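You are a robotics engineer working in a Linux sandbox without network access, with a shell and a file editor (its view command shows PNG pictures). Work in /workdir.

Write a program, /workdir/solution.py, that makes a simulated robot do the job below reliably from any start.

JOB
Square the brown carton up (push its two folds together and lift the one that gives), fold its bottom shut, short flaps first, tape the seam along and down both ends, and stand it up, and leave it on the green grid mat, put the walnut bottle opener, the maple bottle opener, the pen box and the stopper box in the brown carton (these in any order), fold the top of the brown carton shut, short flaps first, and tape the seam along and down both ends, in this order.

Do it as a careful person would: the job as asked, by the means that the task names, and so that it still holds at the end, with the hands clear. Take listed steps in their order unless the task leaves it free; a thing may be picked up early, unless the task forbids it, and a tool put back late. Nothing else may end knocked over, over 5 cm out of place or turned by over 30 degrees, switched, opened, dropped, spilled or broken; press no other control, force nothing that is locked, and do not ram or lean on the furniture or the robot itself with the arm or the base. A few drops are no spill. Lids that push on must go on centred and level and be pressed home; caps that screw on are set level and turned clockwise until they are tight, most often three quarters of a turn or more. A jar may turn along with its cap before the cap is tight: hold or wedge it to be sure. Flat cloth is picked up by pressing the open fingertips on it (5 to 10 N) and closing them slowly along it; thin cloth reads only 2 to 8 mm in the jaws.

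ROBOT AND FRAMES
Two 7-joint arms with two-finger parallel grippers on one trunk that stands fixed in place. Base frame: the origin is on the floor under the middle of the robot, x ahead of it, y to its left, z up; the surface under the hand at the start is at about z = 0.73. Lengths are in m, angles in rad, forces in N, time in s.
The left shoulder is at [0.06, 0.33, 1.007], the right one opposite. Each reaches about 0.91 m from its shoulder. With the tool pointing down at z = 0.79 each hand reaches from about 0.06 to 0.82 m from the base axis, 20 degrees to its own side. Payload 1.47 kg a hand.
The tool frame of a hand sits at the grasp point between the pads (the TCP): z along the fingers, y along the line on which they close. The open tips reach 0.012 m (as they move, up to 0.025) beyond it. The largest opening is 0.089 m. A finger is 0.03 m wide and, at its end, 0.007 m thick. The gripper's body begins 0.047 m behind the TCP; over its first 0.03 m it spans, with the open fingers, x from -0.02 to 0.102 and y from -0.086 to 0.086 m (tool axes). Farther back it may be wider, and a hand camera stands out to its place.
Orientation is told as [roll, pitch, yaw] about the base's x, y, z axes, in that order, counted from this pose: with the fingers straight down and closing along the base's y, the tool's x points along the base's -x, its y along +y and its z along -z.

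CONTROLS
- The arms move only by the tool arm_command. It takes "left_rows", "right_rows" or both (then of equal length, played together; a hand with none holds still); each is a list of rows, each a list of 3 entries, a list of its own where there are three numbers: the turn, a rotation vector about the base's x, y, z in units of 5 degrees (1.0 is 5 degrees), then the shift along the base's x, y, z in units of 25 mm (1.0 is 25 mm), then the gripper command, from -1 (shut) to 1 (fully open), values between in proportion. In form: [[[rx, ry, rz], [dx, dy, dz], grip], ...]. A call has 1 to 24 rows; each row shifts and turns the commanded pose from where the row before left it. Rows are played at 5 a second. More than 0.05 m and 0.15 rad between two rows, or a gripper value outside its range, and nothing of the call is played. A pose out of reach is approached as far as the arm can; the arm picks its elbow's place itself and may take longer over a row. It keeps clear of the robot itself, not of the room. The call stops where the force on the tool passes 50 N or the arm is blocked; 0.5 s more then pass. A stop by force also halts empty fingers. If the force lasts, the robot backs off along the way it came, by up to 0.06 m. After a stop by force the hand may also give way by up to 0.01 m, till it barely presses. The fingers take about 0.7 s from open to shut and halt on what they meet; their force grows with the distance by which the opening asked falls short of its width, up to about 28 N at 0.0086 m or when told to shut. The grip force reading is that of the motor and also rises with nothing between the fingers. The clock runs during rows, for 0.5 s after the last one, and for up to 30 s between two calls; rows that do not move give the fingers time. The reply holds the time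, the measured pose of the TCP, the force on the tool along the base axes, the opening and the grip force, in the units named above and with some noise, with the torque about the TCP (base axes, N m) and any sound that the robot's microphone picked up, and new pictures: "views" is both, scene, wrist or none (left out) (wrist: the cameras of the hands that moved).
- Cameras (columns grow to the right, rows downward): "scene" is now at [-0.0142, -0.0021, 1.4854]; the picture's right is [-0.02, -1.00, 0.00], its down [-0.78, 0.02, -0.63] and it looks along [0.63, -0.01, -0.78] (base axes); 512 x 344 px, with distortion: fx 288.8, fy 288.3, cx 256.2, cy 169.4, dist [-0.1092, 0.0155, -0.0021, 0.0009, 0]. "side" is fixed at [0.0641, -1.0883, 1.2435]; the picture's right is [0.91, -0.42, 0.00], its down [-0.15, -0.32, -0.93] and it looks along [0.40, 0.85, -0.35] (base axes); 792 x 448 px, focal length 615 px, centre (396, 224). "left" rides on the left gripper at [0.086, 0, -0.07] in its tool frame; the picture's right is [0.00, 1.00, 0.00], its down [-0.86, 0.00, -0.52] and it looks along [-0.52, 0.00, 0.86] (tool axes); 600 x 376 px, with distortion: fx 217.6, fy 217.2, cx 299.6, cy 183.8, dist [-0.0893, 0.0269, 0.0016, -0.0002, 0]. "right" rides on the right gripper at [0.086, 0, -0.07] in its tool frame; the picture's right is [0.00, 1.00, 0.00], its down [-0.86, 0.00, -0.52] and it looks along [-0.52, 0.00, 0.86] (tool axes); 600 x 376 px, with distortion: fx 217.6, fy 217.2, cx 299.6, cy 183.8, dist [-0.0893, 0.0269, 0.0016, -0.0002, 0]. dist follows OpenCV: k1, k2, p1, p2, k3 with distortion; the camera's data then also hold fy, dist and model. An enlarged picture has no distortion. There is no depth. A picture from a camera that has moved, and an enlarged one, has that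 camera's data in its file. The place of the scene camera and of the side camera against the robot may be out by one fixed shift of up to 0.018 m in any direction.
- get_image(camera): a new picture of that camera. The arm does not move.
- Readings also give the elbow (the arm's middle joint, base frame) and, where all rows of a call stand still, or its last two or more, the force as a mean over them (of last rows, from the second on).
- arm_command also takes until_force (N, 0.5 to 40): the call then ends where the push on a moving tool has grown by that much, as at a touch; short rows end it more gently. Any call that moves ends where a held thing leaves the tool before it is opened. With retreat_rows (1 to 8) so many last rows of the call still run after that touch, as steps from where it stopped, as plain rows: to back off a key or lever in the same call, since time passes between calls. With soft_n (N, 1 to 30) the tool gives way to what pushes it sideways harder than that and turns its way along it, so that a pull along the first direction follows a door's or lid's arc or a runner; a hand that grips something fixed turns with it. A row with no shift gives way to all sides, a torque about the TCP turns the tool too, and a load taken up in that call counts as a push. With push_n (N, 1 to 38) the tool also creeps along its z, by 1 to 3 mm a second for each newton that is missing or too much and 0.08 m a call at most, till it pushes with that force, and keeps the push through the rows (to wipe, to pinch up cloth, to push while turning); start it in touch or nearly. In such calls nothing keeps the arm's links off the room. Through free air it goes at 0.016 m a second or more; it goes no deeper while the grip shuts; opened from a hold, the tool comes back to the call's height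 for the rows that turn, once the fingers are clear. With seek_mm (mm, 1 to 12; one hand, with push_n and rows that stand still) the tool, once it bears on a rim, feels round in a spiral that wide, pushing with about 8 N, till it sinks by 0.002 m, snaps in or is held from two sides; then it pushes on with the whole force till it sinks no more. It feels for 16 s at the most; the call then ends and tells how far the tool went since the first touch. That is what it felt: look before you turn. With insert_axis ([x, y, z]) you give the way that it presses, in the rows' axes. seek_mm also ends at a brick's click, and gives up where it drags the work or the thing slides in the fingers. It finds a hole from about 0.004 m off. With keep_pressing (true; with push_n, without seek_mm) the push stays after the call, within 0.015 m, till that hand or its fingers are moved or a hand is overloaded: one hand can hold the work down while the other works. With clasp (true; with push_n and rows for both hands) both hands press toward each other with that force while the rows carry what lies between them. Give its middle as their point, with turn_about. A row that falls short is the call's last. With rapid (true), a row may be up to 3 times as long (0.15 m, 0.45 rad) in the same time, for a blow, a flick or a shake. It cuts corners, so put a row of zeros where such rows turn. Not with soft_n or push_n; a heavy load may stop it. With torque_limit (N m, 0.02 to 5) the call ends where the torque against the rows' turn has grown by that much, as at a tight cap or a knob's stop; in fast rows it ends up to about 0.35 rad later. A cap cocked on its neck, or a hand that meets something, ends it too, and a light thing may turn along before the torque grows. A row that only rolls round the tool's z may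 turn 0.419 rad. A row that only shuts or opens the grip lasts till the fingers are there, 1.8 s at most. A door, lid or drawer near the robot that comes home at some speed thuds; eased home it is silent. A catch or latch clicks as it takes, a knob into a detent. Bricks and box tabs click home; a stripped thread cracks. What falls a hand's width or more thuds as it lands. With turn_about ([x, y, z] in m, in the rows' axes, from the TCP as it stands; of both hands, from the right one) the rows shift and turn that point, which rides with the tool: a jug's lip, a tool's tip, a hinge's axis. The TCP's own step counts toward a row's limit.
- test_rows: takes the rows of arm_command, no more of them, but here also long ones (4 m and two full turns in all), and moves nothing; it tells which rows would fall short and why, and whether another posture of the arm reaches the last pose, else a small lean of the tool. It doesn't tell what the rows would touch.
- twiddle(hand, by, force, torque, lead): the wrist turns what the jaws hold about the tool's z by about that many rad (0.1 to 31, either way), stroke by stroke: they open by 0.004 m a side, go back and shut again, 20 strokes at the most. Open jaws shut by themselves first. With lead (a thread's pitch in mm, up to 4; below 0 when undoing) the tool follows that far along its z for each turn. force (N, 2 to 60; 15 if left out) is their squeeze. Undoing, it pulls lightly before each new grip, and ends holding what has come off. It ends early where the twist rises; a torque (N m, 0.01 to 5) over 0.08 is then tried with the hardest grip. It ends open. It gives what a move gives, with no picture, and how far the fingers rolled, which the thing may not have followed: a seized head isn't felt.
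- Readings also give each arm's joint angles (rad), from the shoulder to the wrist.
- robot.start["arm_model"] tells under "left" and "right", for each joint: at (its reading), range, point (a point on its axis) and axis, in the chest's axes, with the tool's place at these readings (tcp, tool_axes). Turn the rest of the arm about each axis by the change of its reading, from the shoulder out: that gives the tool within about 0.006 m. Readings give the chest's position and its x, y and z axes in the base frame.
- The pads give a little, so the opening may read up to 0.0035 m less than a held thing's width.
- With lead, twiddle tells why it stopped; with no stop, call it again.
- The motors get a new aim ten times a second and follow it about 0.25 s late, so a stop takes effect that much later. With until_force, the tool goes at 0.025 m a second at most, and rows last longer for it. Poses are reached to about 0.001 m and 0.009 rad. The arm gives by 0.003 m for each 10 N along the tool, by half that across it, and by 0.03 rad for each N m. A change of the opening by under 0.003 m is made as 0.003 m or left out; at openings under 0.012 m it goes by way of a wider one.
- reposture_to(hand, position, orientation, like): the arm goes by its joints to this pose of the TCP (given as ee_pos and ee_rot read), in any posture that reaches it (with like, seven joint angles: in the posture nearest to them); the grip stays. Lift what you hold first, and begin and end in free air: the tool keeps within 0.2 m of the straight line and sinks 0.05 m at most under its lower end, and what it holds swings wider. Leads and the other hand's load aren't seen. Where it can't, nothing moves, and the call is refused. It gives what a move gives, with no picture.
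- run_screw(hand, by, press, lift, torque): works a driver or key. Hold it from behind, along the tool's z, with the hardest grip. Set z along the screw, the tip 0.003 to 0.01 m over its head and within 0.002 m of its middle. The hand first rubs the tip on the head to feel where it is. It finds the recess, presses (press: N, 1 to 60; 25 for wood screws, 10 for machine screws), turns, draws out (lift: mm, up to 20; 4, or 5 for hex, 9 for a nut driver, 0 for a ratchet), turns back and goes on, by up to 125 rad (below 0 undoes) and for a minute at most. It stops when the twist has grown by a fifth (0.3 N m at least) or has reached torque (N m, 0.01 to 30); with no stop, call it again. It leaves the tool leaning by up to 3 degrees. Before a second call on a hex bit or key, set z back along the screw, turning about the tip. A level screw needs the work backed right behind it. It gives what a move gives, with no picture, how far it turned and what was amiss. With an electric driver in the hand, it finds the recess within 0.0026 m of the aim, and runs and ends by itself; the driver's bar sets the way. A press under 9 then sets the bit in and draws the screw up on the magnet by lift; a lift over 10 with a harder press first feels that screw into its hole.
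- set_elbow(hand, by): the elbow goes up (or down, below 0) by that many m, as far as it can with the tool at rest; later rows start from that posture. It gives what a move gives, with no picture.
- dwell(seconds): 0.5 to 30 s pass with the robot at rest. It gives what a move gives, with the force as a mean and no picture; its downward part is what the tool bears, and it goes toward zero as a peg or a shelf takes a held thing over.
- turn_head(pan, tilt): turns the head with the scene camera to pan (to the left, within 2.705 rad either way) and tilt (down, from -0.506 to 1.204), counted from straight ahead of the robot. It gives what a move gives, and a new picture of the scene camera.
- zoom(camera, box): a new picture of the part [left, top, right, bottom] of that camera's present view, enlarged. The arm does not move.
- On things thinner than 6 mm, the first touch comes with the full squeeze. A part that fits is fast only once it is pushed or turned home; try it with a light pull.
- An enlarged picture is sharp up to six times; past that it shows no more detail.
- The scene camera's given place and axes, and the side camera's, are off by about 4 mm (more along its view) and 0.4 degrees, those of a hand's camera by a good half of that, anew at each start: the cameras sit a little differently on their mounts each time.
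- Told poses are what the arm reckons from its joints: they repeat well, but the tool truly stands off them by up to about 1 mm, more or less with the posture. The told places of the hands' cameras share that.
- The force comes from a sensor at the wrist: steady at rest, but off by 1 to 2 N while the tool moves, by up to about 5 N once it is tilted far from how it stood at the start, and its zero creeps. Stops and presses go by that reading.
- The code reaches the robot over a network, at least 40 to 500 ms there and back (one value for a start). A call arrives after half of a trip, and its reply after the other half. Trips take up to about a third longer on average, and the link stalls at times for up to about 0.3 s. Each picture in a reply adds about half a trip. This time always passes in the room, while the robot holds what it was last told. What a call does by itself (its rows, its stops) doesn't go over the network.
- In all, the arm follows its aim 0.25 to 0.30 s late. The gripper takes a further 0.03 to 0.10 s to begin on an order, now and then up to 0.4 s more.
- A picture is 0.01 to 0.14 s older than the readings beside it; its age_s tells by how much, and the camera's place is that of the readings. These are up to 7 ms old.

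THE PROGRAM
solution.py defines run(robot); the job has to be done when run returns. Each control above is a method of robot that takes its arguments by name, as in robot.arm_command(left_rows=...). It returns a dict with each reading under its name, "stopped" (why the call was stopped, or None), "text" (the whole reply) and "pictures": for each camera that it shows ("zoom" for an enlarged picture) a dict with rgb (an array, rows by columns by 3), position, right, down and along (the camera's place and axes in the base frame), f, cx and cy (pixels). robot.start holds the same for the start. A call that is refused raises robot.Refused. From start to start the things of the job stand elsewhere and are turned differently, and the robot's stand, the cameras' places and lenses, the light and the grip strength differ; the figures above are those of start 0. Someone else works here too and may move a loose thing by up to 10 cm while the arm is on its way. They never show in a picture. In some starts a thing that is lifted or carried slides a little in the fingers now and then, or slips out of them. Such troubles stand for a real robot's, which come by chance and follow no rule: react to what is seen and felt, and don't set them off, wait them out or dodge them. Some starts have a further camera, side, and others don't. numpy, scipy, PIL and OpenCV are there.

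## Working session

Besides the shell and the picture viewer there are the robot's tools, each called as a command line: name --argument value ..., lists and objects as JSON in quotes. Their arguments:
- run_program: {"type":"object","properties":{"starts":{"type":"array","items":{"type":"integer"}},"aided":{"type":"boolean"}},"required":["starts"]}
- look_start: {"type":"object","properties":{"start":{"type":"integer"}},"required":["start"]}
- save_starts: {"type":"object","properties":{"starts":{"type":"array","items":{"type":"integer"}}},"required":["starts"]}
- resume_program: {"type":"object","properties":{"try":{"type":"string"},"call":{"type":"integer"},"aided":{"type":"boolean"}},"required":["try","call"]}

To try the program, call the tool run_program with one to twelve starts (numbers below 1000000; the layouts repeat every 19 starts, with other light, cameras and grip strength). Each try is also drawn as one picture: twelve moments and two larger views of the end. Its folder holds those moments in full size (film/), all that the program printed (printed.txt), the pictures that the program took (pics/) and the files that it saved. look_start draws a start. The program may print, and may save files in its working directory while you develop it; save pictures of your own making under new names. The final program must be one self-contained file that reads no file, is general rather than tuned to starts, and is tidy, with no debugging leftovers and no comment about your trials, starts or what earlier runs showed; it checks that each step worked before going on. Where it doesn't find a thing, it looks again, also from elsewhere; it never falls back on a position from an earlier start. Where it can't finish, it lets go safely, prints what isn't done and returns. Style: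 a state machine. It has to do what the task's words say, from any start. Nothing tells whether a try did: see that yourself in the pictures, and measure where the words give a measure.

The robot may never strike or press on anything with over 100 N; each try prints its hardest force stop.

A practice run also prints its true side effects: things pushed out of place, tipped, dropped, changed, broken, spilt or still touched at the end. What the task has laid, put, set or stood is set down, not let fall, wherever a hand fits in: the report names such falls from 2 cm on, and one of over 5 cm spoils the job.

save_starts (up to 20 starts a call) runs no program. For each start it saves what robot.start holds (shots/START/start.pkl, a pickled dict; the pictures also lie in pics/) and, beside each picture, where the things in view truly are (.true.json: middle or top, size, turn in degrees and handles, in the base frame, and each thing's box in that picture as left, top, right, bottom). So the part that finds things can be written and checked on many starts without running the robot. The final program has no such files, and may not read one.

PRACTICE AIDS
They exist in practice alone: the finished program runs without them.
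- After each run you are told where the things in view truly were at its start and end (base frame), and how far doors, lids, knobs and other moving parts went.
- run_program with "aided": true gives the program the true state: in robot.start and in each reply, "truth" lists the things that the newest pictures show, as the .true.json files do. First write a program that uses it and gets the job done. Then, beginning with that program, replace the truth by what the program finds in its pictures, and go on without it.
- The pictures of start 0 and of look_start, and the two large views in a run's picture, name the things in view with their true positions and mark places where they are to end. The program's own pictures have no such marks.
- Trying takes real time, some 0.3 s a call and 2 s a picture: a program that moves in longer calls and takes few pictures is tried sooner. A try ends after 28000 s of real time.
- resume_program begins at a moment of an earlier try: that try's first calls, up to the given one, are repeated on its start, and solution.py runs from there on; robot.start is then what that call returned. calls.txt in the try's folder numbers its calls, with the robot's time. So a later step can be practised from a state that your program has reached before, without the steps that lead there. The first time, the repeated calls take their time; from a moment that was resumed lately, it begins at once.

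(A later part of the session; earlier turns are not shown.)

```bash
cd /workdir && sed -n 380,760p src/d_job.py
```

```text
            tips = box.at(0, 0.075, HALF_HIGH + 0.057 * cos(angle) + BOARD / 2 * sin(angle) + lift)
            return Aim(tips - axes @ vec(-0.015, 0, tip_reach(width)), axes, width)

        arms.go('left', Aim(box.at(0, 0.2, 0.2), axes, WIDEST), astride(36, 0.04), rest=2)
        free = arms.force('left')
        arms.go('left', astride(36), *(astride(angle) for angle in np.linspace(40, 90, 13)), astride(90, -0.007), step=0.015, rest=2)
        arms.press('left', -EZ, 16, free, 1800, 0.015)
        self.holding_flaps = True
        return 'take_gun'

    # -- tape

    def gun_grasp(self, gun, lift=0.0, width=None):
        return Aim(gun.at(*GUN_GRASP) + lift * EZ, gun.axes @ GUN_HOLD, width)

    def gun_ready(self):
        """The pose between the gun's place and the carton, with the wrist already bent back."""
        return Aim(*self.arms.chain['right'].forward(np.array(POSTURE['tape']))[:2])

    def roller(self, along, over, tilt):
        """The right hand's pose that puts the roller at a place in the seam's plane, with the handle leaning ahead."""
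        box = self.box
        gun = turn(-box.ex, tilt) @ np.column_stack([-EZ, -box.ey, -box.ex])
        return Aim(box.at(0, along, TOP + over) + gun @ (self.hold.point - GUN_ROLLER), gun @ self.hold.axes)

    def roller_place(self):
        """Where the roller is, in the numbers that roller() takes."""
        point, axes = self.arms.pose('right')
        gun = self.box.axes.T @ axes @ self.hold.axes.T
        _, along, height = self.box.local(point) - gun @ (self.hold.point - GUN_ROLLER)
        return along, height - TOP, np.arctan2(-gun[1, 0], -gun[2, 0]) / DEG

    def see_hold(self):
        """Takes account of how the gun has shifted in the fingers, unless that is too much to tape with."""
        _, _, deeper, pitch, _ = self.eyes.gun_in_hand() - self.first_seen
        if abs(pitch) > 6.5 or abs(deeper) > 0.008:
            raise Trouble('the tape gun has turned in the fingers')
        self.hold = Aim(GUN_GRASP + deeper * EZ, turn(EY, pitch) @ GUN_HOLD)

    def find_gun_below(self, gun):
        self.arms.go('right', Aim(gun.at(-0.02, 0, 0.15), gun.axes @ GUN_HOLD, WIDEST), step=0.03)
        return self.eyes.gun(gun, camera='right')

    def take_gun(self):
        arms = self.arms
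        above = self.gun_grasp(self.gun, 0.16)
        if np.linalg.norm(arms.point['right'] - above.point) > 0.1:
            arms.go('right', Aim(vec(above.point[0] - 0.05, min(above.point[1], self.box.point[1] - 0.28), 1.05)))
            arms.swing_to('right', above.point, above.axes, POSTURE['gun'])
        gun = self.find_gun_below(self.gun)
        if apart(gun, self.gun) > 0.03:
            self.gun_home = gun
        self.gun = gun
        arms.go('right', self.gun_grasp(gun, 0.12, 0.05), self.gun_grasp(gun, 0.06), step=0.02)
        arms.approach(right=[self.gun_grasp(gun)])
        self.done.discard(STEPS[-1])
        arms.grasp('right', GUN, 0.018, 0.028)
        self.first_seen = self.eyes.gun_in_hand()
        arms.go('right', self.gun_grasp(gun, 0.02), step=0.005)
        arms.go('right', self.gun_grasp(gun, 0.12), step=0.012)
        if not self.holding_flaps:
            return 'put_gun'
        ready = self.gun_ready()
        arms.go('right', Aim(vec(0.6, -0.55, 1.0)), step=0.02)
        arms.swing_to('right', ready.point, ready.axes, POSTURE['tape'])
        self.see_hold()
        return 'first_end'

    def first_end(self):
        """Sticks the tape to the right end wall and rolls it up that wall and onto the seam."""
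        arms, box = self.arms, self.box
        wall = -END - ROLLER_RADIUS
        arms.go('right', self.roller(wall - 0.08, 0, -40), self.roller(wall - 0.03, -0.03, -40), step=0.03)
        self.see_hold()
        arms.go('right', self.roller(wall - 0.008, -0.038, -40), step=0.01, rest=3)
        edge = wall - 0.014 + arms.press('right', box.ey, 4.6, arms.force('right'), 900, 0.03)
        arms.heard('rip')
        arms.go('right', self.roller(edge + 0.004, -0.002, -25), self.roller(edge + 0.0025, 0.009, -20),
                self.roller(edge + 0.005, 0.018, -10), self.roller(edge + 0.03, 0.018, 10), step=0.005, swing=0.1, rest=3)
        if not arms.heard('rip'):
            raise Trouble('the tape did not stick to the end wall')
        self.free = arms.force('right')
        ride = 0.018 - arms.press('right', -EZ, 5.5, self.free, 3000, 0.016)
        longer = (self.roller_place()[1] - ROLLER_RADIUS) / cos(10)
        self.hold = Aim(self.hold.point - longer * EX, self.hold.axes)
        self.ride, self.far = ride - longer * cos(10), edge + longer * sin(40) - 2 * wall
        arms.go('right', self.roller(-0.04, self.ride, 10), step=0.005)
        return 'seam'

    def seam(self):
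        """The left hand makes way, and the roller goes along the seam, kept pressing."""
        arms, box = self.arms, self.box
        self.holding_flaps = False
        arms.shift('left', 0.025 * EZ, step=0.005)
        arms.go('left', Aim(box.at(0, 0.25, 0.17)), Aim(vec(0.55, 0.33, 1.2), leaning(-box.ey, box.ey, 10), 0.045))
        for leg in np.split(np.linspace((-0.04, 10), (self.far - 0.022, 65), 16)[1:], 3):
            arms.go('right', *(self.roller(along, self.ride - 0.002 * sin(tilt) ** 2, tilt) for along, tilt in leg), step=0.009, rest=2)
            self.ride -= arms.press('right', -EZ, 5.2, self.free, 1500, 0.01)
        return 'last_end'

    def last_end(self):
        """The left hand holds the carton down by its middle, since the roller is about to push it sideways."""
        arms, box = self.arms, self.box
        back = unit(box.ey - box.ex)
        axes = leaning(-back, back, 17)
        tips = box.at(0, 0, TOP) - axes @ vec(-FINGER_HALF, 0, tip_reach(0.045))
        arms.go('left', Aim(box.at(0, 0.2, 0.31), axes), Aim(box.at(0, 0.07, 0.21)), Aim(tips + 0.05 * EZ), Aim(tips + 0.004 * EZ), rest=3)
        arms.press('left', -EZ, 13, arms.force('left'), 1500, 0.028)
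        return 'down_end'

    def down_end(self):
        """Rolls the tape over the edge and down the left end wall, and tips the gun till its blade cuts."""
        arms, box, far = self.arms, self.box, self.far
        arms.go('right', self.roller(far - 0.012, self.ride - 0.002, 66), self.roller(far - 0.004, 0.004, 67),
                self.roller(far - 0.001, -0.003, 68), self.roller(far - 0.001, -0.01, 70), step=0.003, rest=3)
        wall = far - 0.001 - arms.press('right', -box.ey, 5.2, self.free, 900, 0.016)
        arms.go('right', self.roller(wall, -0.044, 70), step=0.005, rest=2)
        arms.heard('snap')
        for tilt in (50, 41, 37, 32, 27):
            arms.go('right', self.roller(wall + max(0.0, 0.0273 * sin(66 - tilt) - 0.012), -0.044, tilt), swing=0.06, rest=2)
            if arms.heard('snap'):
                return 'leave_seam'
        raise Trouble('no cut was heard')

    def leave_seam(self):
        """Takes the gun off the carton, then the left hand unless it holds the flaps, and the gun back the way it came."""
        arms, box = self.arms, self.box
        along, over, tilt = self.roller_place()
        if over < 0.025:
            along += np.sign(along) * np.interp(abs(along), [HALF_LONG - 0.01, END], [0, 0.025])
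            arms.go('right', self.roller(along, over + 0.004, tilt), self.roller(along, 0.03, 60 if along > 0.1 else tilt), step=0.015)
        if not self.holding_flaps and arms.point['left'][2] < box.point[2] + 0.2:
            arms.shift('left', 0.03 * EZ, step=0.01)
            arms.go('left', Aim(box.at(0, 0.07, 0.21)), Aim(box.at(0, 0.2, 0.31)), Aim(vec(0.5, 0.33, 1.2)))
        way_back = (0.05, 0.07, 40), (-0.1, 0.07, 0), (-0.24, 0.04, -30)
        arms.go('right', *(self.roller(*key) for key in way_back if key[0] < along), self.gun_ready())
        return 'put_gun' if 'right' in arms.loads else 'review_gun'

    def put_gun(self):
        arms, home = self.arms, self.gun_home
        above = self.gun_grasp(home, 0.22)
        arms.swing_to('right', above.point, above.axes, POSTURE['gun'])
        arms.go('right', self.gun_grasp(home, 0.02), step=0.02, rest=2)
        arms.go('right', self.gun_grasp(home, -0.002), step=0.003, touch=7)
        arms.release('right', 0.05)
        arms.go('right', Aim(arms.point['right'] + 0.07 * EZ), step=0.02)
        self.gun = self.find_gun_below(home)
        if self.holding_flaps or apart(self.gun, home) > 0.025:
            return 'take_gun'
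        self.done.add(STEPS[-1])
        arms.go('right', self.gun_grasp(home, 0.25))
        return 'check_tape'

    def check_tape(self):
        """Looks at the seam and at both end walls; where tape is missing, another strip is laid."""
        arms = self.arms
        box = self.see_carton(SHUT)
        shares = []
        for hand in HANDS:
            out = SIDE[hand] * box.ey
            arms.swing_to(hand, box.at(0, SIDE[hand] * 0.19, 0.15), leaning(out, out - 0.5 * box.ex, 28), POSTURE['fold'][hand])
            arms.go(hand, Aim(width=WIDEST))
            shares += self.eyes.tape_shares(box, hand)
        arms.move(**{hand: [Aim(box.at(0, SIDE[hand] * 0.27, 0.19))] for hand in HANDS})
        if min(shares) < 0.8:
            print('the tape does not cover the seam and both ends')
            arms.park(*HANDS)
            return 'shut'
        self.done.add('fold and tape its ' + ('top' if self.upright else 'bottom'))
        return 'finish' if self.upright else 'turn_over'

    # -- standing the carton up

    def clasp(self, place, roll, gap):
        """Both hands' fingertips at the end walls of the carton, which is rolled about its length."""
        aims, rolled = {}, turn(place.ey, roll)
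        for hand, level in zip(HANDS, (110, 40)):
            pitch = np.interp(roll, [0, level, 180], [22, 0, -54])
            out = SIDE[hand] * place.ey
            axes = rolled @ tool(-cos(pitch) * out - sin(pitch) * EZ, EZ)
            away = END + FINGER_HALF * abs(sin(pitch)) + gap
            over = -0.01 + np.sign(pitch) * FINGER_HALF * (1 - cos(pitch))
            aims[hand] = Aim(place.point + away * out + over * rolled[:, 2] - tip_reach(0.06) * axes[:, 2], axes, 0.06)
        return aims

    def carry(self, box, keys):
        """Clasps the carton, carries it through some places and rolls, sets it down at the last and lets go."""
        arms = self.arms

        def both(*poses):
            aims = [self.clasp(*pose) for pose in poses]
            return {hand: [aim[hand] for aim in aims] for hand in HANDS}

        for hand, aim in self.clasp(box, 0, 0.06).items():
            arms.swing_to(hand, aim.point + 0.1 * EZ, aim.axes, POSTURE['clasp'][hand])
        arms.move(step=0.025, rest=2, **both((box, 0, 0.05), (box, 0, 0.008)))
        free = {hand: arms.force(hand) for hand in HANDS}
        for gap in np.arange(-0.002, -0.016, -0.002):
            arms.move(step=0.004, rest=2, **both((box, 0, gap)))
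            if min(SIDE[hand] * box.ey @ (arms.force(hand) - free[hand]) for hand in HANDS) > 7:
                break
        else:
            raise Trouble('the carton was not between the hands')
        goal, roll = keys[-1]
        keys = [(Place(*box.at(0, 0, 0.025), box.yaw), 0), *keys[:-1], (Place(*goal.at(0, 0, 0.03), goal.yaw), roll)]
        arms.move(step=0.015, swing=0.1, **both(*((*key, gap) for key in keys)))
        arms.move(step=0.005, **both((Place(*goal.at(0, 0, 0.001), goal.yaw), roll, gap)))
        arms.move(step=0.003, **both((goal, roll, 0.01)))
        arms.move(**{hand: [Aim(aim.point + 0.02 * EZ), Aim(aim.point + 0.22 * EZ)] for hand, aim in self.clasp(goal, roll, 0.04).items()})
        self.box = self.work = goal

    def turn_over(self):
        work = self.work_place(0.042, TABLE + HALF_HIGH + 0.002)
        air = Place(work.point[0] - 0.03, work.point[1], 0.92, work.yaw)
        self.carry(self.see_carton(SHUT), [(air, roll) for roll in range(10, 181, 10)] + [(work, 180)])
        self.upright = True
        self.arms.park(*HANDS)
        self.see_carton(OPEN)
        self.done.add('stand it up on the mat')
        return 'pick'

    def shift_carton(self):
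        """Brings a carton that has been moved back to the work place."""
        self.carry(self.box, [(self.work, 0)])
        return 'review_carton'

    # -- filling

    def grip_on(self, name, place, way, pitch, roll):
        """The left hand's pose round a good, with its camera toward one of the good's ends."""
        good = GOODS[name]
        _, wide, high = good.size
        ahead = way * place.ex
        axes = turn(ahead, roll) @ leaning(ahead, -ahead, pitch)
        lowest = max(0.003, high - 0.02 - 0.03 * sin(pitch) - wide * abs(sin(roll)))
        level = lowest + FINGER_HALF * sin(pitch) + (wide / 2 + 0.007) * abs(sin(roll))
        tips = vec(*place.point[:2], TABLE + level) + good.offset * ahead
        return Aim(tips - tip_reach(wide) * axes[:, 2], axes, wide + 0.022)

    def room_at_carton(self, aim):
        """The gap between the standing carton and a hand in a pose."""
        half = aim.width / 2 + 0.0415
        corners = vec(*([x, y, -0.06] for x in (-0.02, 0.02) for y in (-half, half)),
                      [0.102, 0.025, -0.07], [0.102, -0.025, -0.07], [-0.0625, 0, -0.115], [0, 0.052, -0.12], [0, -0.052, -0.12])
        seen = np.abs(self.box.local(aim.point + corners @ aim.axes.T)[:, :2]) - (HALF_WIDE, HALF_LONG)
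        return seen.max(axis=1).min() - 0.005

    def best_grip(self, name, place, pitches, rolls):
        """The way, pitch and roll of the plainest grip that the arm reaches, or None."""
        back = unit((self.arms.chain['left'].points[1] - place.point) * (1, 1, 0))

        def merit(choice):
            aim = self.grip_on(name, place, *choice)
            if self.arms.spare_reach('left', aim) < 0.005 or choice[0] * place.ex @ back > cos(35):
                return -np.inf
            return (1000 * min(self.room_at_carton(aim), 0.012) + 100 * min(self.arms.spare_reach('left', aim), 0.04)
                    - 0.5 * abs(choice[2]) - 0.1 * choice[1] - choice[0] * place.ex @ back)

        choice = max(product((1, -1), pitches, rolls), key=merit)
        return None if merit(choice) == -np.inf else choice

    def pick(self):
        arms, name = self.arms, self.waiting[0]
        place = self.goods[name]
        choice = self.best_grip(name, place, [GOODS[name].pitch], (0, 7, -7))
        direct = choice is not None and (place is self.spot or self.room_at_carton(self.grip_on(name, place, *choice)) > 0)
        if not direct:
            choice = self.best_grip(name, place, (15, 25, 35, 45), (0, 7, -7, 14, -14))
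        if choice is None:
            raise Trouble(f'the {name} is out of reach')
        grip = self.grip_on(name, place, *choice)
        arms.swing_to('left', self.over(grip), grip.axes, POSTURE['fill'])
        arms.go('left', Aim(grip.point - 0.12 * grip.axes[:, 2], width=grip.width))
        seen = self.eyes.good(name, place, camera='left')
        if apart(seen, place) > 0.02:
            raise Trouble(f'the {name} has been moved')
        place = self.goods[name] = Place(*seen.point, place.yaw + (seen.yaw - place.yaw + 90) % 180 - 90)
        grip = self.grip_on(name, place, *choice)
        arms.go('left', Aim(grip.point - 0.06 * grip.axes[:, 2], grip.axes), step=0.02)
        arms.approach(left=[grip])
        arms.grasp('left', name, GOODS[name].size[2] - 0.004, GOODS[name].size[1] + 0.004)
        self.held = grip.axes.T @ (vec(*place.point[:2], TABLE) - grip.point)
        self.spot = self.spot or place
        self.choice = choice
        arms.go('left', Aim(grip.point + 0.03 * EZ - 0.01 * grip.axes[:, 2]), Aim(self.over(grip)), step=0.025)
        return 'stow' if direct else 'fetch'

    def over(self, grip):
        """A point in free air over a grip."""
        back = unit((self.arms.chain['left'].points[1] - grip.point) * (1, 1, 0))
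        return grip.point - 0.1 * grip.axes[:, 2] + 0.11 * EZ + 0.04 * back

    def hub(self):
        """A point in free air beside the carton."""
        return vec(self.box.point[0] - 0.03, self.box.point[1] + 0.33, 0.98)

    def set_down(self, point, slack):
        """Lowers the good to a point, and lets go where it touches unless that is too far above."""
        arms = self.arms
        arms.go('left', Aim(rows=2))
        arms.go('left', Aim(point - 0.008 * EZ), step=0.003, touch=2.5)
        if arms.point['left'][2] - point[2] > slack:
            raise Trouble(f'the {self.waiting[0]} met something on its way down')
        arms.release('left', arms.width('left') + 0.009)

    def fetch(self):
        """Lays a good that was out of easy reach where the first one lay."""
        arms, name = self.arms, self.waiting[0]
        way, pitch, _ = self.choice
        place = Place(*self.spot.point, self.spot.yaw + (0 if way * self.spot.ex @ vec(0.9, -0.4, 0) > 0 else 180))
        grip = self.grip_on(name, place, way, pitch, 0)
        arms.swing_to('left', self.over(grip), grip.axes, POSTURE['fill'])
        arms.go('left', Aim(grip.point + 0.08 * EZ), Aim(grip.point + 0.04 * EZ), step=0.025)
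        self.set_down(grip.point, 0.05)
        arms.go('left', Aim(grip.point - 0.06 * grip.axes[:, 2]), Aim(self.over(grip)), step=0.025)
        self.goods[name] = self.spot = place
        return 'pick'

    def stow(self):
        """Lays the good in its berth: the stopper box on the floor at one end, the others on each other at the other."""
        arms, name = self.arms, self.waiting[0]
        good = GOODS[name]
        arms.swing_to('left', self.hub(), leaning(-self.box.ey, self.box.ey, 30), POSTURE['fill'])
        box = self.see_carton(OPEN)

        def axes(pitch, roll, yaw):
            return turn(EZ, yaw) @ turn(box.ey, roll) @ leaning(-box.ey, box.ey, pitch)

        under = sum(other.size[2] for key, other in GOODS.items()
                    if key not in self.waiting and other.berth[1] * good.berth[1] > 0)
        level = -HALF_HIGH + 1.5 * BOARD + under + good.size[1] / 2 * abs(sin(good.roll))
        berth = axes(good.pitch, good.roll, BERTH_YAW)
        down = box.at(*good.berth, level) - berth @ self.held
        along = min(0.02, box.local(down)[1])
        way_in = [Aim(box.at(0, along, 0.205), axes(30, 0, 0)), Aim(box.at(0, along, 0.105), axes(max(17, good.pitch), 0, 0)),
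                  Aim(down + 0.03 * EZ, berth)]
        arms.go('left', way_in[0], rest=2)
        try:
            if arms.go('left', *way_in[1:], step=0.008, swing=0.04, touch=5):
                raise Trouble(f'the {name} met something on its way into the carton')
            self.set_down(down, 0.02)
            arms.shift('left', -0.012 * berth[:, 2], step=0.015)
        finally:
            way_out = [aim for aim in way_in[:0:-1] if aim.point[2] > arms.point['left'][2]]
            arms.go('left', *way_out, way_in[0], step=0.015, swing=0.06)
        self.done.add(f'put the {self.waiting.pop(0)} in')
        self.eyes.peek('inside', ['left'])  # DEV
        arms.go('left', Aim(self.hub()))
        if self.waiting:
            return 'pick'
        arms.park('left')
        return 'short_flaps'

    def finish(self):
        self.arms.park(*HANDS)
        print('The job is done.')
        return 'stop'


def run(robot):
    job, state = Job(robot), 'survey'
    while state != 'stop':
        state = job.step(state)
```

```bash
cd /workdir && cat src/b_things.py src/c_eyes.py
```

```text
# ---------------------------------------------------------------- the things

FLAT, FOLD = (0.246, 0.372), {'left': 0.11, 'right': -0.26}
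OPEN, SHORTS_IN, HALF_SHUT, SHUT = (0, 0, 0, 0), (10, 50, 10, 50), (35, 52, 35, 52), (90, 90, 90, 90)
GUN = 'tape gun'
GUN_HOLD = tool(-EZ, -EX)
HANDLE = 0.131, 0.021, -0.0875, -0.017

# A good's size; its berth in the carton; where along it and at what pitch it is held; the hand's roll in the berth.
Good = namedtuple('Good', 'size berth offset pitch roll')
GOODS = {
    'maple bottle opener': Good((0.128, 0.048, 0.022), (-0.016, -0.04), -0.011, 25, 10),
    'stopper box': Good((0.095, 0.044, 0.038), (0.035, 0.053), 0.014, 0, -18),
    'walnut bottle opener': Good((0.128, 0.048, 0.022), (-0.016, -0.04), -0.011, 25, 10),
    'pen box': Good((0.15, 0.04, 0.026), (-0.016, -0.025), 0.0, 25, 10),
}
BERTH_YAW = 7
OPENER_SIDE = [(-0.064, 0.009), (-0.055, 0.0165), (0.025, 0.024), (0.048, 0.024), (0.059, 0.019), (0.064, 0.01)]

# A colour is a stroke of some radius in the plane of log(red / green) and log(green / blue); the table is at zero.
COLOURS = {
    'table': ((0.0, 0.0), (0.0, 0.0), 0.17),
    'mat': ((-0.42, 0.14), (-0.8, 0.2), 0.25),
    'carton': ((0.19, 0.29), (0.45, 0.9), 0.18),
    GUN: ((0.42, 0.85), (1.0, 0.14), 0.42),
    'handle': ((0.55, 0.12), (1.15, 0.15), 0.24),
    'maple bottle opener': ((0.03, 0.2), (0.1, 0.26), 0.11),
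    'walnut bottle opener': ((0.2, 0.11), (0.3, 0.18), 0.12),
    'pen box': ((-0.22, -0.35), (-0.55, -0.65), 0.27),
    'stopper box': ((0.56, 0.07), (0.9, 0.1), 0.3),
}


# A shape is a list of convex bodies, each given by its corners.

def rectangle(long, wide, x=0.0, y=0.0):
    return [(x + i * long / 2, y + j * wide / 2) for i, j in ((1, 1), (-1, 1), (-1, -1), (1, -1))]


def prism(place, outline, low, high):
    flat = np.array(outline) @ place.axes.T[:2] + place.point * (1, 1, 0)
    return np.vstack([flat + low * EZ, flat + high * EZ])


def mat_shape(place):
    return [prism(place, rectangle(*MAT), TABLE, TABLE + 0.0005)]


def good_shape(name, place):
    long, wide, high = GOODS[name].size
    outline = [(x, side * y) for x, y in OPENER_SIDE for side in (1, -1)] if 'opener' in name else rectangle(long, wide)
    return [prism(place, outline, TABLE, TABLE + high)]


def gun_shape(place):
    roll = [(0.036 + 0.054 * cos(angle), 0.009 + 0.054 * sin(angle)) for angle in range(0, 360, 15)]
    middle = TABLE + GUN_HEIGHT
    return [prism(place, roll, middle - 0.024, middle + 0.024),
            prism(place, rectangle(*HANDLE), middle - 0.013, middle + 0.013)]


def carton_shape(middle, axes, shear, flaps):
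    """The carton's walls and its eight flaps. The near, left, far and right upper ones are folded in by some angles."""
    inner = np.array(rectangle(-0.15, -0.22))[[0, 3, 2, 1]] @ [[sin(shear), -cos(shear), 0], EY]
    walls, bodies = [], []
    for first, last, high, angle in zip(inner, np.roll(inner, -1, axis=0), (0.048, 0.044) * 2, flaps):
        along = unit(last - first)
        inward = vec(along[1], -along[0], 0)
        board = np.array([first, last, last - BOARD * inward, first - BOARD * inward])
        walls += [board + high * EZ, board - high * EZ]
        board = board + 0.003 * np.outer([1, -1, -1, 1], along)
        for hinge, way in ((high, cos(angle) * EZ + sin(angle) * inward), (-high, -EZ)):
            bodies.append(np.vstack([board, board + FLAP * way]) + hinge * EZ)
    return [middle + body @ axes.T for body in (np.vstack(walls), *bodies)]


def lying_shape(place):
    """The carton on one of its long walls; its place is under the middle of that wall."""
    middle = place.at(0, -0.075 * cos(place.shear), BOARD + 0.075 * sin(place.shear))
    return carton_shape(middle, np.column_stack([EZ, place.ey, -place.ex]), place.shear, OPEN)


def standing_shape(place, flaps):
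    """The carton on its lower flaps, or on its bottom if it stands too low for that."""
    shape = carton_shape(place.point, place.axes, place.shear, flaps)
    return shape if place.point[2] > TABLE + 2 * HALF_HIGH else shape[:1] + shape[1::2]


def clearance(place, size, points):
    """The least level distance of some points from a rectangle."""
    over = np.abs(place.local(points)[:, :2]) - np.array(size) / 2
    return (np.linalg.norm(np.maximum(over, 0), axis=1) + np.minimum(over.max(axis=1), 0)).min()


def apart(first, second):
    """How far two places of a thing are apart, a turn counted by the way that its ends go; the ends are alike."""
    return np.linalg.norm((first.point - second.point)[:2]) + 0.08 * abs(sin(first.yaw - second.yaw))


def footprint(shape):
    """Points close together all round the foot of a shape."""
    feet = [np.float32(body[:, :2]) for body in shape]
    hulls = [np.pad(cv2.convexHull(foot)[:, 0], ((0, 0), (0, 1))) for foot in feet]
    return np.vstack([np.linspace(first, last, 2 + int(np.linalg.norm(last - first) / 0.01))
                      for hull in hulls for first, last in zip(hull, np.roll(hull, 1, axis=0))])


# ---------------------------------------------------------------- seeing

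Sighting = namedtuple('Sighting', 'place form score')


class View:
    """A picture with its camera. A fault is the camera's shift and turn off its told pose, in its own axes."""

    def __init__(self, camera, picture, balls, white=None):
        self.camera, self.picture = camera, picture
        self.told = np.array(picture['position']), np.array([picture[key] for key in ('right', 'down', 'along')]).T
        self.lens = np.array([[picture['f'], 0, picture['cx']], [0, picture.get('fy', picture['f']), picture['cy']], [0, 0, 1]])
        self.dist = np.zeros(5) if picture.get('dist') is None else np.array(picture['dist'], float)
        self.correct(np.zeros(6))
        light = np.log(cv2.GaussianBlur(picture['rgb'].astype(np.float32), (0, 0), 0.7) + 6)
        self.tint = light[..., :2] - light[..., 1:]
        self.free = self._free_of(balls)
        self.white = self._table_tint(light[..., 1]) if white is None else white
        self.maps = {}

    def correct(self, fault):
        eye, axes = self.told
        self.eye, self.axes = eye + axes @ fault[:3], axes @ Rotation.from_rotvec(fault[3:]).as_matrix()

    def _free_of(self, balls):
        """One where no part of the arms is in the picture."""
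        height, width = self.tint.shape[:2]
        grid = np.stack(np.meshgrid(np.arange(2.0, width, 4), np.arange(2.0, height, 4)), -1)
        flat = cv2.undistortPoints(grid.reshape(-1, 1, 2), self.lens, self.dist).reshape(grid.shape)
        rays = unit(np.dstack([flat, np.ones(grid.shape[:2])])) @ self.axes.T
        centres = balls[:, :3] - self.eye
        near = np.sqrt(np.maximum((centres ** 2).sum(1) - balls[:, 3] ** 2, 0))
        free = ~((rays @ centres.T > near) & (near > 0)).any(axis=2)
        return cv2.resize(free.astype(np.float32), (width, height), interpolation=cv2.INTER_NEAREST)

    def _table_tint(self, light):
        points = vec(*product(np.arange(0.4, 0.75, 0.008), np.arange(-0.6, 0.35, 0.008), [TABLE]))
        red, blue, light, free = (self.read(image, points) for image in (*cv2.split(self.tint), light, self.free))
        plain = (free > 0.99) & (np.abs(red) < 0.17) & (np.abs(blue) < 0.22)
        if plain.sum() < 50:
            raise Trouble('the table is not in sight')
        plain &= light >= np.percentile(light[plain], 30)
        return vec(np.median(red[plain]), np.median(blue[plain]))

    def pixels(self, points):
        x, y, z = np.moveaxis((points - self.eye) @ self.axes, -1, 0)
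        x, y = np.clip([x, y] / np.maximum(z, 1e-3), -3, 3)
        k1, k2, p1, p2, k3 = self.dist
        r2 = x * x + y * y
        gain = 1 + r2 * (k1 + r2 * (k2 + r2 * k3))
        bent = [x * gain + 2 * p1 * x * y + p2 * (r2 + 2 * x * x), y * gain + p1 * (r2 + 2 * y * y) + 2 * p2 * x * y]
        return np.stack(bent, -1) * self.lens.diagonal()[:2] + self.lens[:2, 2]

    def read(self, image, points):
        columns, rows = np.moveaxis(self.pixels(points) - 0.5, -1, 0)
        return ndimage.map_coordinates(image, [rows, columns], order=1)

    def likeness(self, colour):
        """A map that is 1 where the picture has the colour, -1 where it has not, and 0 where it does not tell."""
        if colour not in self.maps:
            first, last, radius = map(np.array, COLOURS[colour])
            stroke, off = last - first, self.tint - self.white - first
            off = off - np.clip(off @ stroke / (stroke @ stroke + 1e-9), 0, 1)[..., None] * stroke
            like = np.clip(2.5 * (1 - np.linalg.norm(off, axis=2) / radius), -1, 1) * self.free
            self.maps[colour] = (like - self.likeness('table')) / 2 if colour == 'mat' else like
        return self.maps[colour]

    def rim(self, shape, spacing):
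        """Points of a shape's outline as seen from here, as weights of its corners, with their outward normals."""
        corners = np.vstack(shape)
        pick, rays = np.eye(len(corners)), corners - self.eye
        weights, normals, cones = [], [], []
        for body in np.split(np.arange(len(corners)), np.cumsum([len(body) for body in shape])[:-1]):
            flat = rays[body] @ tool(rays[body].mean(0), vec(0.6, 0.8, 0))
            hull = body[cv2.convexHull(np.float32(flat[:, :2] / flat[:, 2:]), returnPoints=False).ravel()]
            cones.append(unit(np.cross(rays[np.roll(hull, -1)], rays[hull])))
            for first, last, normal in zip(hull, np.roll(hull, -1), cones[-1]):
                count = int(np.linalg.norm(corners[last] - corners[first]) / spacing + 0.7)
                for share in (np.arange(count) + 0.5) / max(count, 1):
                    weights.append((1 - share) * pick[first] + share * pick[last])
                    normals.append(normal)
        weights, normals = np.array(weights), np.array(normals)
        beyond = weights @ rays + 0.0007 * normals
        bare = np.all([(beyond @ cone.T).max(axis=1) > 0 for cone in cones], axis=0)
        return weights[bare], normals[bare]

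    def edges(self, shape, colour, reach):
        """The planes through the camera in which a colour ends near a shape's outline, and how many were looked for."""
        weights, normals = self.rim(shape, 0.005)
        points = weights @ np.vstack(shape)
        offsets = np.arange(-reach - 0.003, reach + 0.00301, 0.0005)
        across = points[:, None] + offsets[:, None] * normals[:, None]
        sums = np.cumsum(self.read(self.likeness(colour), across), axis=1)
        steps = (2 * sums[:, 6:-6] - sums[:, :-12] - sums[:, 12:]) / 6
        offsets = offsets[6:-6] + 0.00025
        best = np.argmax(steps - 0.3 * np.abs(offsets) / reach, axis=1)
        in_sight = self.read(self.free, across).min(axis=1) > 0.5
        found = in_sight & (steps[np.arange(len(best)), best] > (1.25 if colour == 'mat' else 0.9))
        rays = unit(self._halfway(points + offsets[best, None] * normals, normals) - self.eye)
        planes = unit(normals - rays * (normals * rays).sum(1, keepdims=True)) @ self.axes
        return weights[found], planes[found], in_sight.sum()

    def _halfway(self, points, normals):
        """Moves points that are near an edge to where the colours of its two sides are mixed evenly."""
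        half = 3 * np.linalg.norm(points - self.eye, axis=1, keepdims=True) / self.lens[0, 0] * normals
        across = points[:, None] + np.linspace(-1, 1, 13)[:, None] * half[:, None]
        rgb = np.dstack([self.read(plane, across) for plane in cv2.split(self.picture['rgb'].astype(np.float32))])
        rgb -= rgb[:, -2:].mean(1, keepdims=True)
        inner = rgb[:, :2].mean(1, keepdims=True)
        share = np.clip((rgb * inner).sum(2) / ((inner ** 2).sum(2) + 1), 0, 1).mean(1, keepdims=True)
        return points + (2 * share - 1) * 13 / 12 * half

    def misses(self, shape, edges):
        weights, planes, _ = edges
        return ((weights @ np.vstack(shape) - self.eye) @ self.axes * planes).sum(1)

    def search(self, model, colour, guesses, span):
        """The best of some guesses at a model's numbers, each tried all over a span of x and y, the first two."""
        like, best = self.likeness(colour), (-np.inf, None)
        shifts = vec(*product(np.arange(-span[0], span[0], 0.005), np.arange(-span[1], span[1], 0.005), [0]))
        if len(guesses) > 1:
            probes = model(guesses[0])[0].mean(0) + np.pad(rectangle(0.03, 0.03) + [(0, 0)], ((0, 0), (0, 1)))
            shifts = shifts[self.read(like, probes + shifts[:, None]).max(axis=1) > -0.3]
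        for guess in guesses if len(shifts) else ():
            shape = model(guess)
            weights, normals = self.rim(shape, np.ptp(np.vstack(shape), axis=0).max() / 12)
            points = weights @ np.vstack(shape) + shifts[:, None]
            scores = (self.read(like, points - 0.005 * normals) - self.read(like, points + 0.006 * normals)).mean(1)
            if scores.max() > best[0]:
                best = scores.max(), guess + np.pad(shifts[scores.argmax(), :2], (0, len(guess) - 2))
        return best[1]

    def fit(self, model, colour, start, spread):
        """Refines a model's numbers. Also tells what share of its outline in sight agrees, and what share is in sight."""
        numbers = start
        for reach in (0.012, 0.008, 0.004):
            edges = self.edges(model(numbers), colour, reach)
            numbers = settle(lambda trial: self.misses(model(trial), edges) / (reach / 4), numbers, start, spread)
        agreed = (np.abs(self.misses(model(numbers), edges)) < 0.002).sum()
        return numbers, agreed / max(edges[2], 1), edges[2] / len(self.rim(model(numbers), 0.005)[0])


def settle(misses, numbers, start, spread):
    """The numbers that make the misses least, outliers aside, and stay within about a spread of the start."""
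    def terms(scaled):
        miss = misses(start + scaled * spread)
        return np.r_[np.sign(miss) * np.sqrt(np.log1p(miss ** 2)), scaled]

    return start + least_squares(terms, (numbers - start) / spread, method='lm', max_nfev=30 * len(start)).x * spread


class Eyes:
    """Finds the things by laying their shapes over the pictures."""

    def __init__(self, robot, arms):
        self.robot, self.arms = robot, arms
        self.faults = {camera: np.zeros(6) for camera in ('scene', *HANDS)}
        self.white = {}
        self.scene = None

    def view(self, camera, picture):
        view = View(camera, picture, self.arms.balls(camera), self.white.get(camera))
        self.white[camera] = view.white
        view.correct(self.faults[camera])
        return view

    def glance(self, hand):
        return self.view(hand, self.robot.get_image(camera=hand)['pictures'][hand])

    def face_table(self):
        self.scene = self.view('scene', self.robot.turn_head(pan=-0.12, tilt=0.88)['pictures']['scene'])

    def zoom(self, corners, margin):
        """An enlarged picture of the scene round some corners."""
        around = np.vstack([corners + vec(x, y, 0) for x, y in rectangle(2 * margin, 2 * margin)])
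        pixels = np.clip(self.scene.pixels(around), 0, self.scene.free.shape[::-1])
        box = [*np.floor(pixels.min(0)), *np.ceil(pixels.max(0))]
        return self.view('scene', self.robot.zoom(camera='scene', box=[int(side) for side in box])['pictures']['zoom'])

    def calibrate(self, views):
        """Finds the mat, and the faults of the cameras with which all views agree on its outline."""
        def model(numbers):
            return mat_shape(Place(*numbers[:2], TABLE, numbers[2]))

        def posed(numbers):
            self.faults = dict(zip(self.faults, numbers[3:].reshape(3, 6)))
            for view in views:
                view.correct(self.faults[view.camera])
            return model(numbers)

        def misses(numbers):
            shape = posed(numbers)
            return np.concatenate([view.misses(shape, marks) for view, marks in zip(views, edges)])

        def guess(view, near, span):
            return view.search(model, 'mat', [near], (span, span))

        rough = guess(self.scene, vec(0.56, -0.16, 0), 0.2)
        views = views + [self.zoom(model(rough)[0], 0.03)]
        own = [view.fit(model, 'mat', guess(view, rough, 0.04), vec(0.01, 0.01, 1))[0] for view in views]
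        edges = [view.edges(model(numbers), 'mat', 0.006) for view, numbers in zip(views, own)]
        numbers = start = np.r_[np.median(own[:-1], axis=0), np.zeros(18)]
        spread = np.r_[0.02, 0.02, 2, [0.012] * 3, [0.004] * 3, ([0.002] * 3 + [0.003] * 3) * 2]
        for scale in (0.01, 0.002, 0.001):
            numbers = settle(lambda trial: misses(trial) / scale, numbers, start, spread)
            edges = [view.edges(posed(numbers), 'mat', 0.004) for view in views]
        if (np.abs(misses(numbers)) < 0.002).sum() < 150:
            raise Trouble('the mat was not found')
        self.scene.correct(self.faults['scene'])
        return Place(*numbers[:2], TABLE, numbers[2])

    def locate(self, view, shape_at, colour, guesses, span, spread):
        """The place of a shape in a view, or None. Its numbers are x, y, yaw and whatever else the shape takes."""
        def model(numbers):
            return shape_at(Place(numbers[0], numbers[1], TABLE, numbers[2]), *numbers[3:])

        numbers = view.search(model, colour, guesses, span)
        if numbers is None:
            return None
        numbers, agreed, in_sight = view.fit(model, colour, numbers, vec(0.02, 0.02, *spread))
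        return Sighting(Place(*numbers[:2], TABLE, numbers[2]), numbers[3:], agreed * min(1, in_sight / 0.5))

    def views(self, shape, margin, camera):
        """Views of a shape, one after the other: beginning with a hand's, or ending with one if 'any' hand is free."""
        if camera in HANDS:
            yield self.glance(camera)
            self.arms.shift(camera, 0.04 * (EZ - EX))
            yield self.glance(camera)
        corners = np.vstack(shape)
        yield from (self.zoom(corners, wider) for wider in (margin, margin + 0.1))
        if camera == 'any':
            hand = 'left' if corners[:, 1].mean() > -0.3 else 'right'
            self.arms.swing_to(hand, LOOKOUT[hand], HAND_DOWN, POSTURE['lookout'][hand])
            view = self.glance(hand)
            self.arms.park(hand)
            yield view

    def seek(self, name, views, guess, span, turns, shape_at, colour, forms=((),), spread=()):
        """Looks in one view after the other till a thing is found, in the one of its forms that fits best."""
        for view in views:
            sightings = [self.locate(view, shape_at, colour, [vec(*guess.point[:2], guess.yaw + by, *form) for by in turns],
                                     span, (8, *spread)) for form in forms]
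            best = max(filter(None, sightings), key=lambda sighting: sighting.score, default=None)
            if best and best.score > 0.55:
                return best
        raise Trouble(f'the {name} was not found')

    def good(self, name, guess, span=(0.12, 0.12), camera='scene'):
        turns = range(0, 360, 9) if 'opener' in name else range(-90, 90, 6)
        views = self.views(good_shape(name, guess), max(span) - 0.03, camera)
        return self.seek(name, views, guess, span, turns, lambda place: good_shape(name, place), name).place

    def gun(self, guess, span=(0.12, 0.12), camera='scene'):
        views = self.views(gun_shape(guess), max(span) - 0.06, camera)
        place = self.seek(GUN, views, guess, span, range(-180, 180, 6), gun_shape, GUN).place
        return Place(*place.point[:2], TABLE + GUN_HEIGHT, place.yaw)

    def gun_in_hand(self):
        """Where the handle shows the right hand to be on the gun: x, y and z, then its pitch and yaw."""
        point, axes = self.arms.pose('right')
        handle = prism(Place(0, 0, 0, 0), rectangle(*HANDLE), -0.0105, 0.0115)

        def model(numbers):
            hold = turn(EZ, numbers[4]) @ turn(EY, numbers[3]) @ GUN_HOLD
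            return [point + (handle - numbers[:3]) @ hold @ axes.T]

        for _ in range(2):
            view = self.glance('right')
            fits = [view.fit(model, 'handle', vec(*GUN_GRASP, pitch, 0), vec(0.004, 0.003, 0.004, 8, 3)) for pitch in (0, -8)]
            numbers, agreed, _ = max(fits, key=lambda fit: fit[1])
            if agreed > 0.6:
                return numbers
        raise Trouble('the tape gun is not in the fingers as it should be')

    def tape_shares(self, box, hand):
        """How much of the nearer half of the seam, and of the top of the end wall under a hand, has tape on it."""
        view, side = self.glance(hand), SIDE[hand]
        seam = [box.at(0, side * along, TOP) for along in np.linspace(0, 0.1, 21)]
        wall = [box.at(0, side * END, TOP - down) for down in np.linspace(0.01, 0.03, 11)]
        warmth = cv2.GaussianBlur(view.tint.sum(2), (0, 0), 1)
        shares = []
        for line in (seam, wall):
            across = view.read(warmth, np.array(line)[:, None] + np.outer([-0.045, -0.008, 0.008, 0.045], box.ex))
            shares.append(np.mean(across[:, 1:3].min(axis=1) - across[:, ::3].mean(axis=1) > 0.15))
        return shares

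    def flat_carton(self, guess, camera='scene'):
        def shape_at(place):
            return lying_shape(Place(*place.point, place.yaw, 2))

        views = self.views(shape_at(guess), 0.08, camera)
        return self.seek('flat carton', views, guess, (0.16, 0.16), range(-45, 46, 3), shape_at, 'carton').place

    def lying_carton(self, guess):
        def shape_at(place, shear):
            return lying_shape(Place(*place.point, place.yaw, shear))

        views = self.views(lying_shape(guess), 0.04, 'scene')
        place, form, _ = self.seek('opened carton', views, guess, (0.12, 0.12), range(-24, 25, 4), shape_at, 'carton',
                                   [[guess.shear]], [15])
        return Place(*place.point, place.yaw, form[0])

    def any_carton(self, guess):
        """The unfolded carton, whether it lies or stands on its flaps."""
        def shape_at(place, shear, stands):
            if stands > 0.5:
                return standing_shape(Place(*place.point[:2], ON_FLAPS, place.yaw, shear), OPEN)
            return lying_shape(Place(*place.point, place.yaw, max(shear, 1)))

        forms = [(2, 0), (30, 0), (60, 0), (90, 0), (60, 1), (90, 1)]
        place, (shear, stands), _ = self.seek('carton', self.views(mat_shape(guess), 0.08, 'any'), guess, (0.2, 0.25),
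                                              range(-48, 49, 6), shape_at, 'carton', forms, [15, 0.001])
        return Place(*place.point[:2], ON_FLAPS if stands > 0.5 else TABLE, place.yaw, shear)

    def standing_carton(self, guess, *flaps, camera='scene'):
        """The standing carton, and the angles of its upper flaps, which are about like one of the given sets."""
        def shape_at(place, shear, *angles):
            return standing_shape(Place(*place.point[:2], guess.point[2], place.yaw, shear), angles)

        views = self.views(standing_shape(guess, flaps[0]), 0.03, camera)
        place, form, _ = self.seek('standing carton', views, guess, (0.12, 0.12), range(-24, 25, 4), shape_at, 'carton',
                                   [(guess.shear, *angles) for angles in flaps], [3 + abs(90 - guess.shear) / 3, 8, 8, 8, 8])
        return Place(*place.point[:2], guess.point[2], place.yaw, form[0]), form[1:]
```

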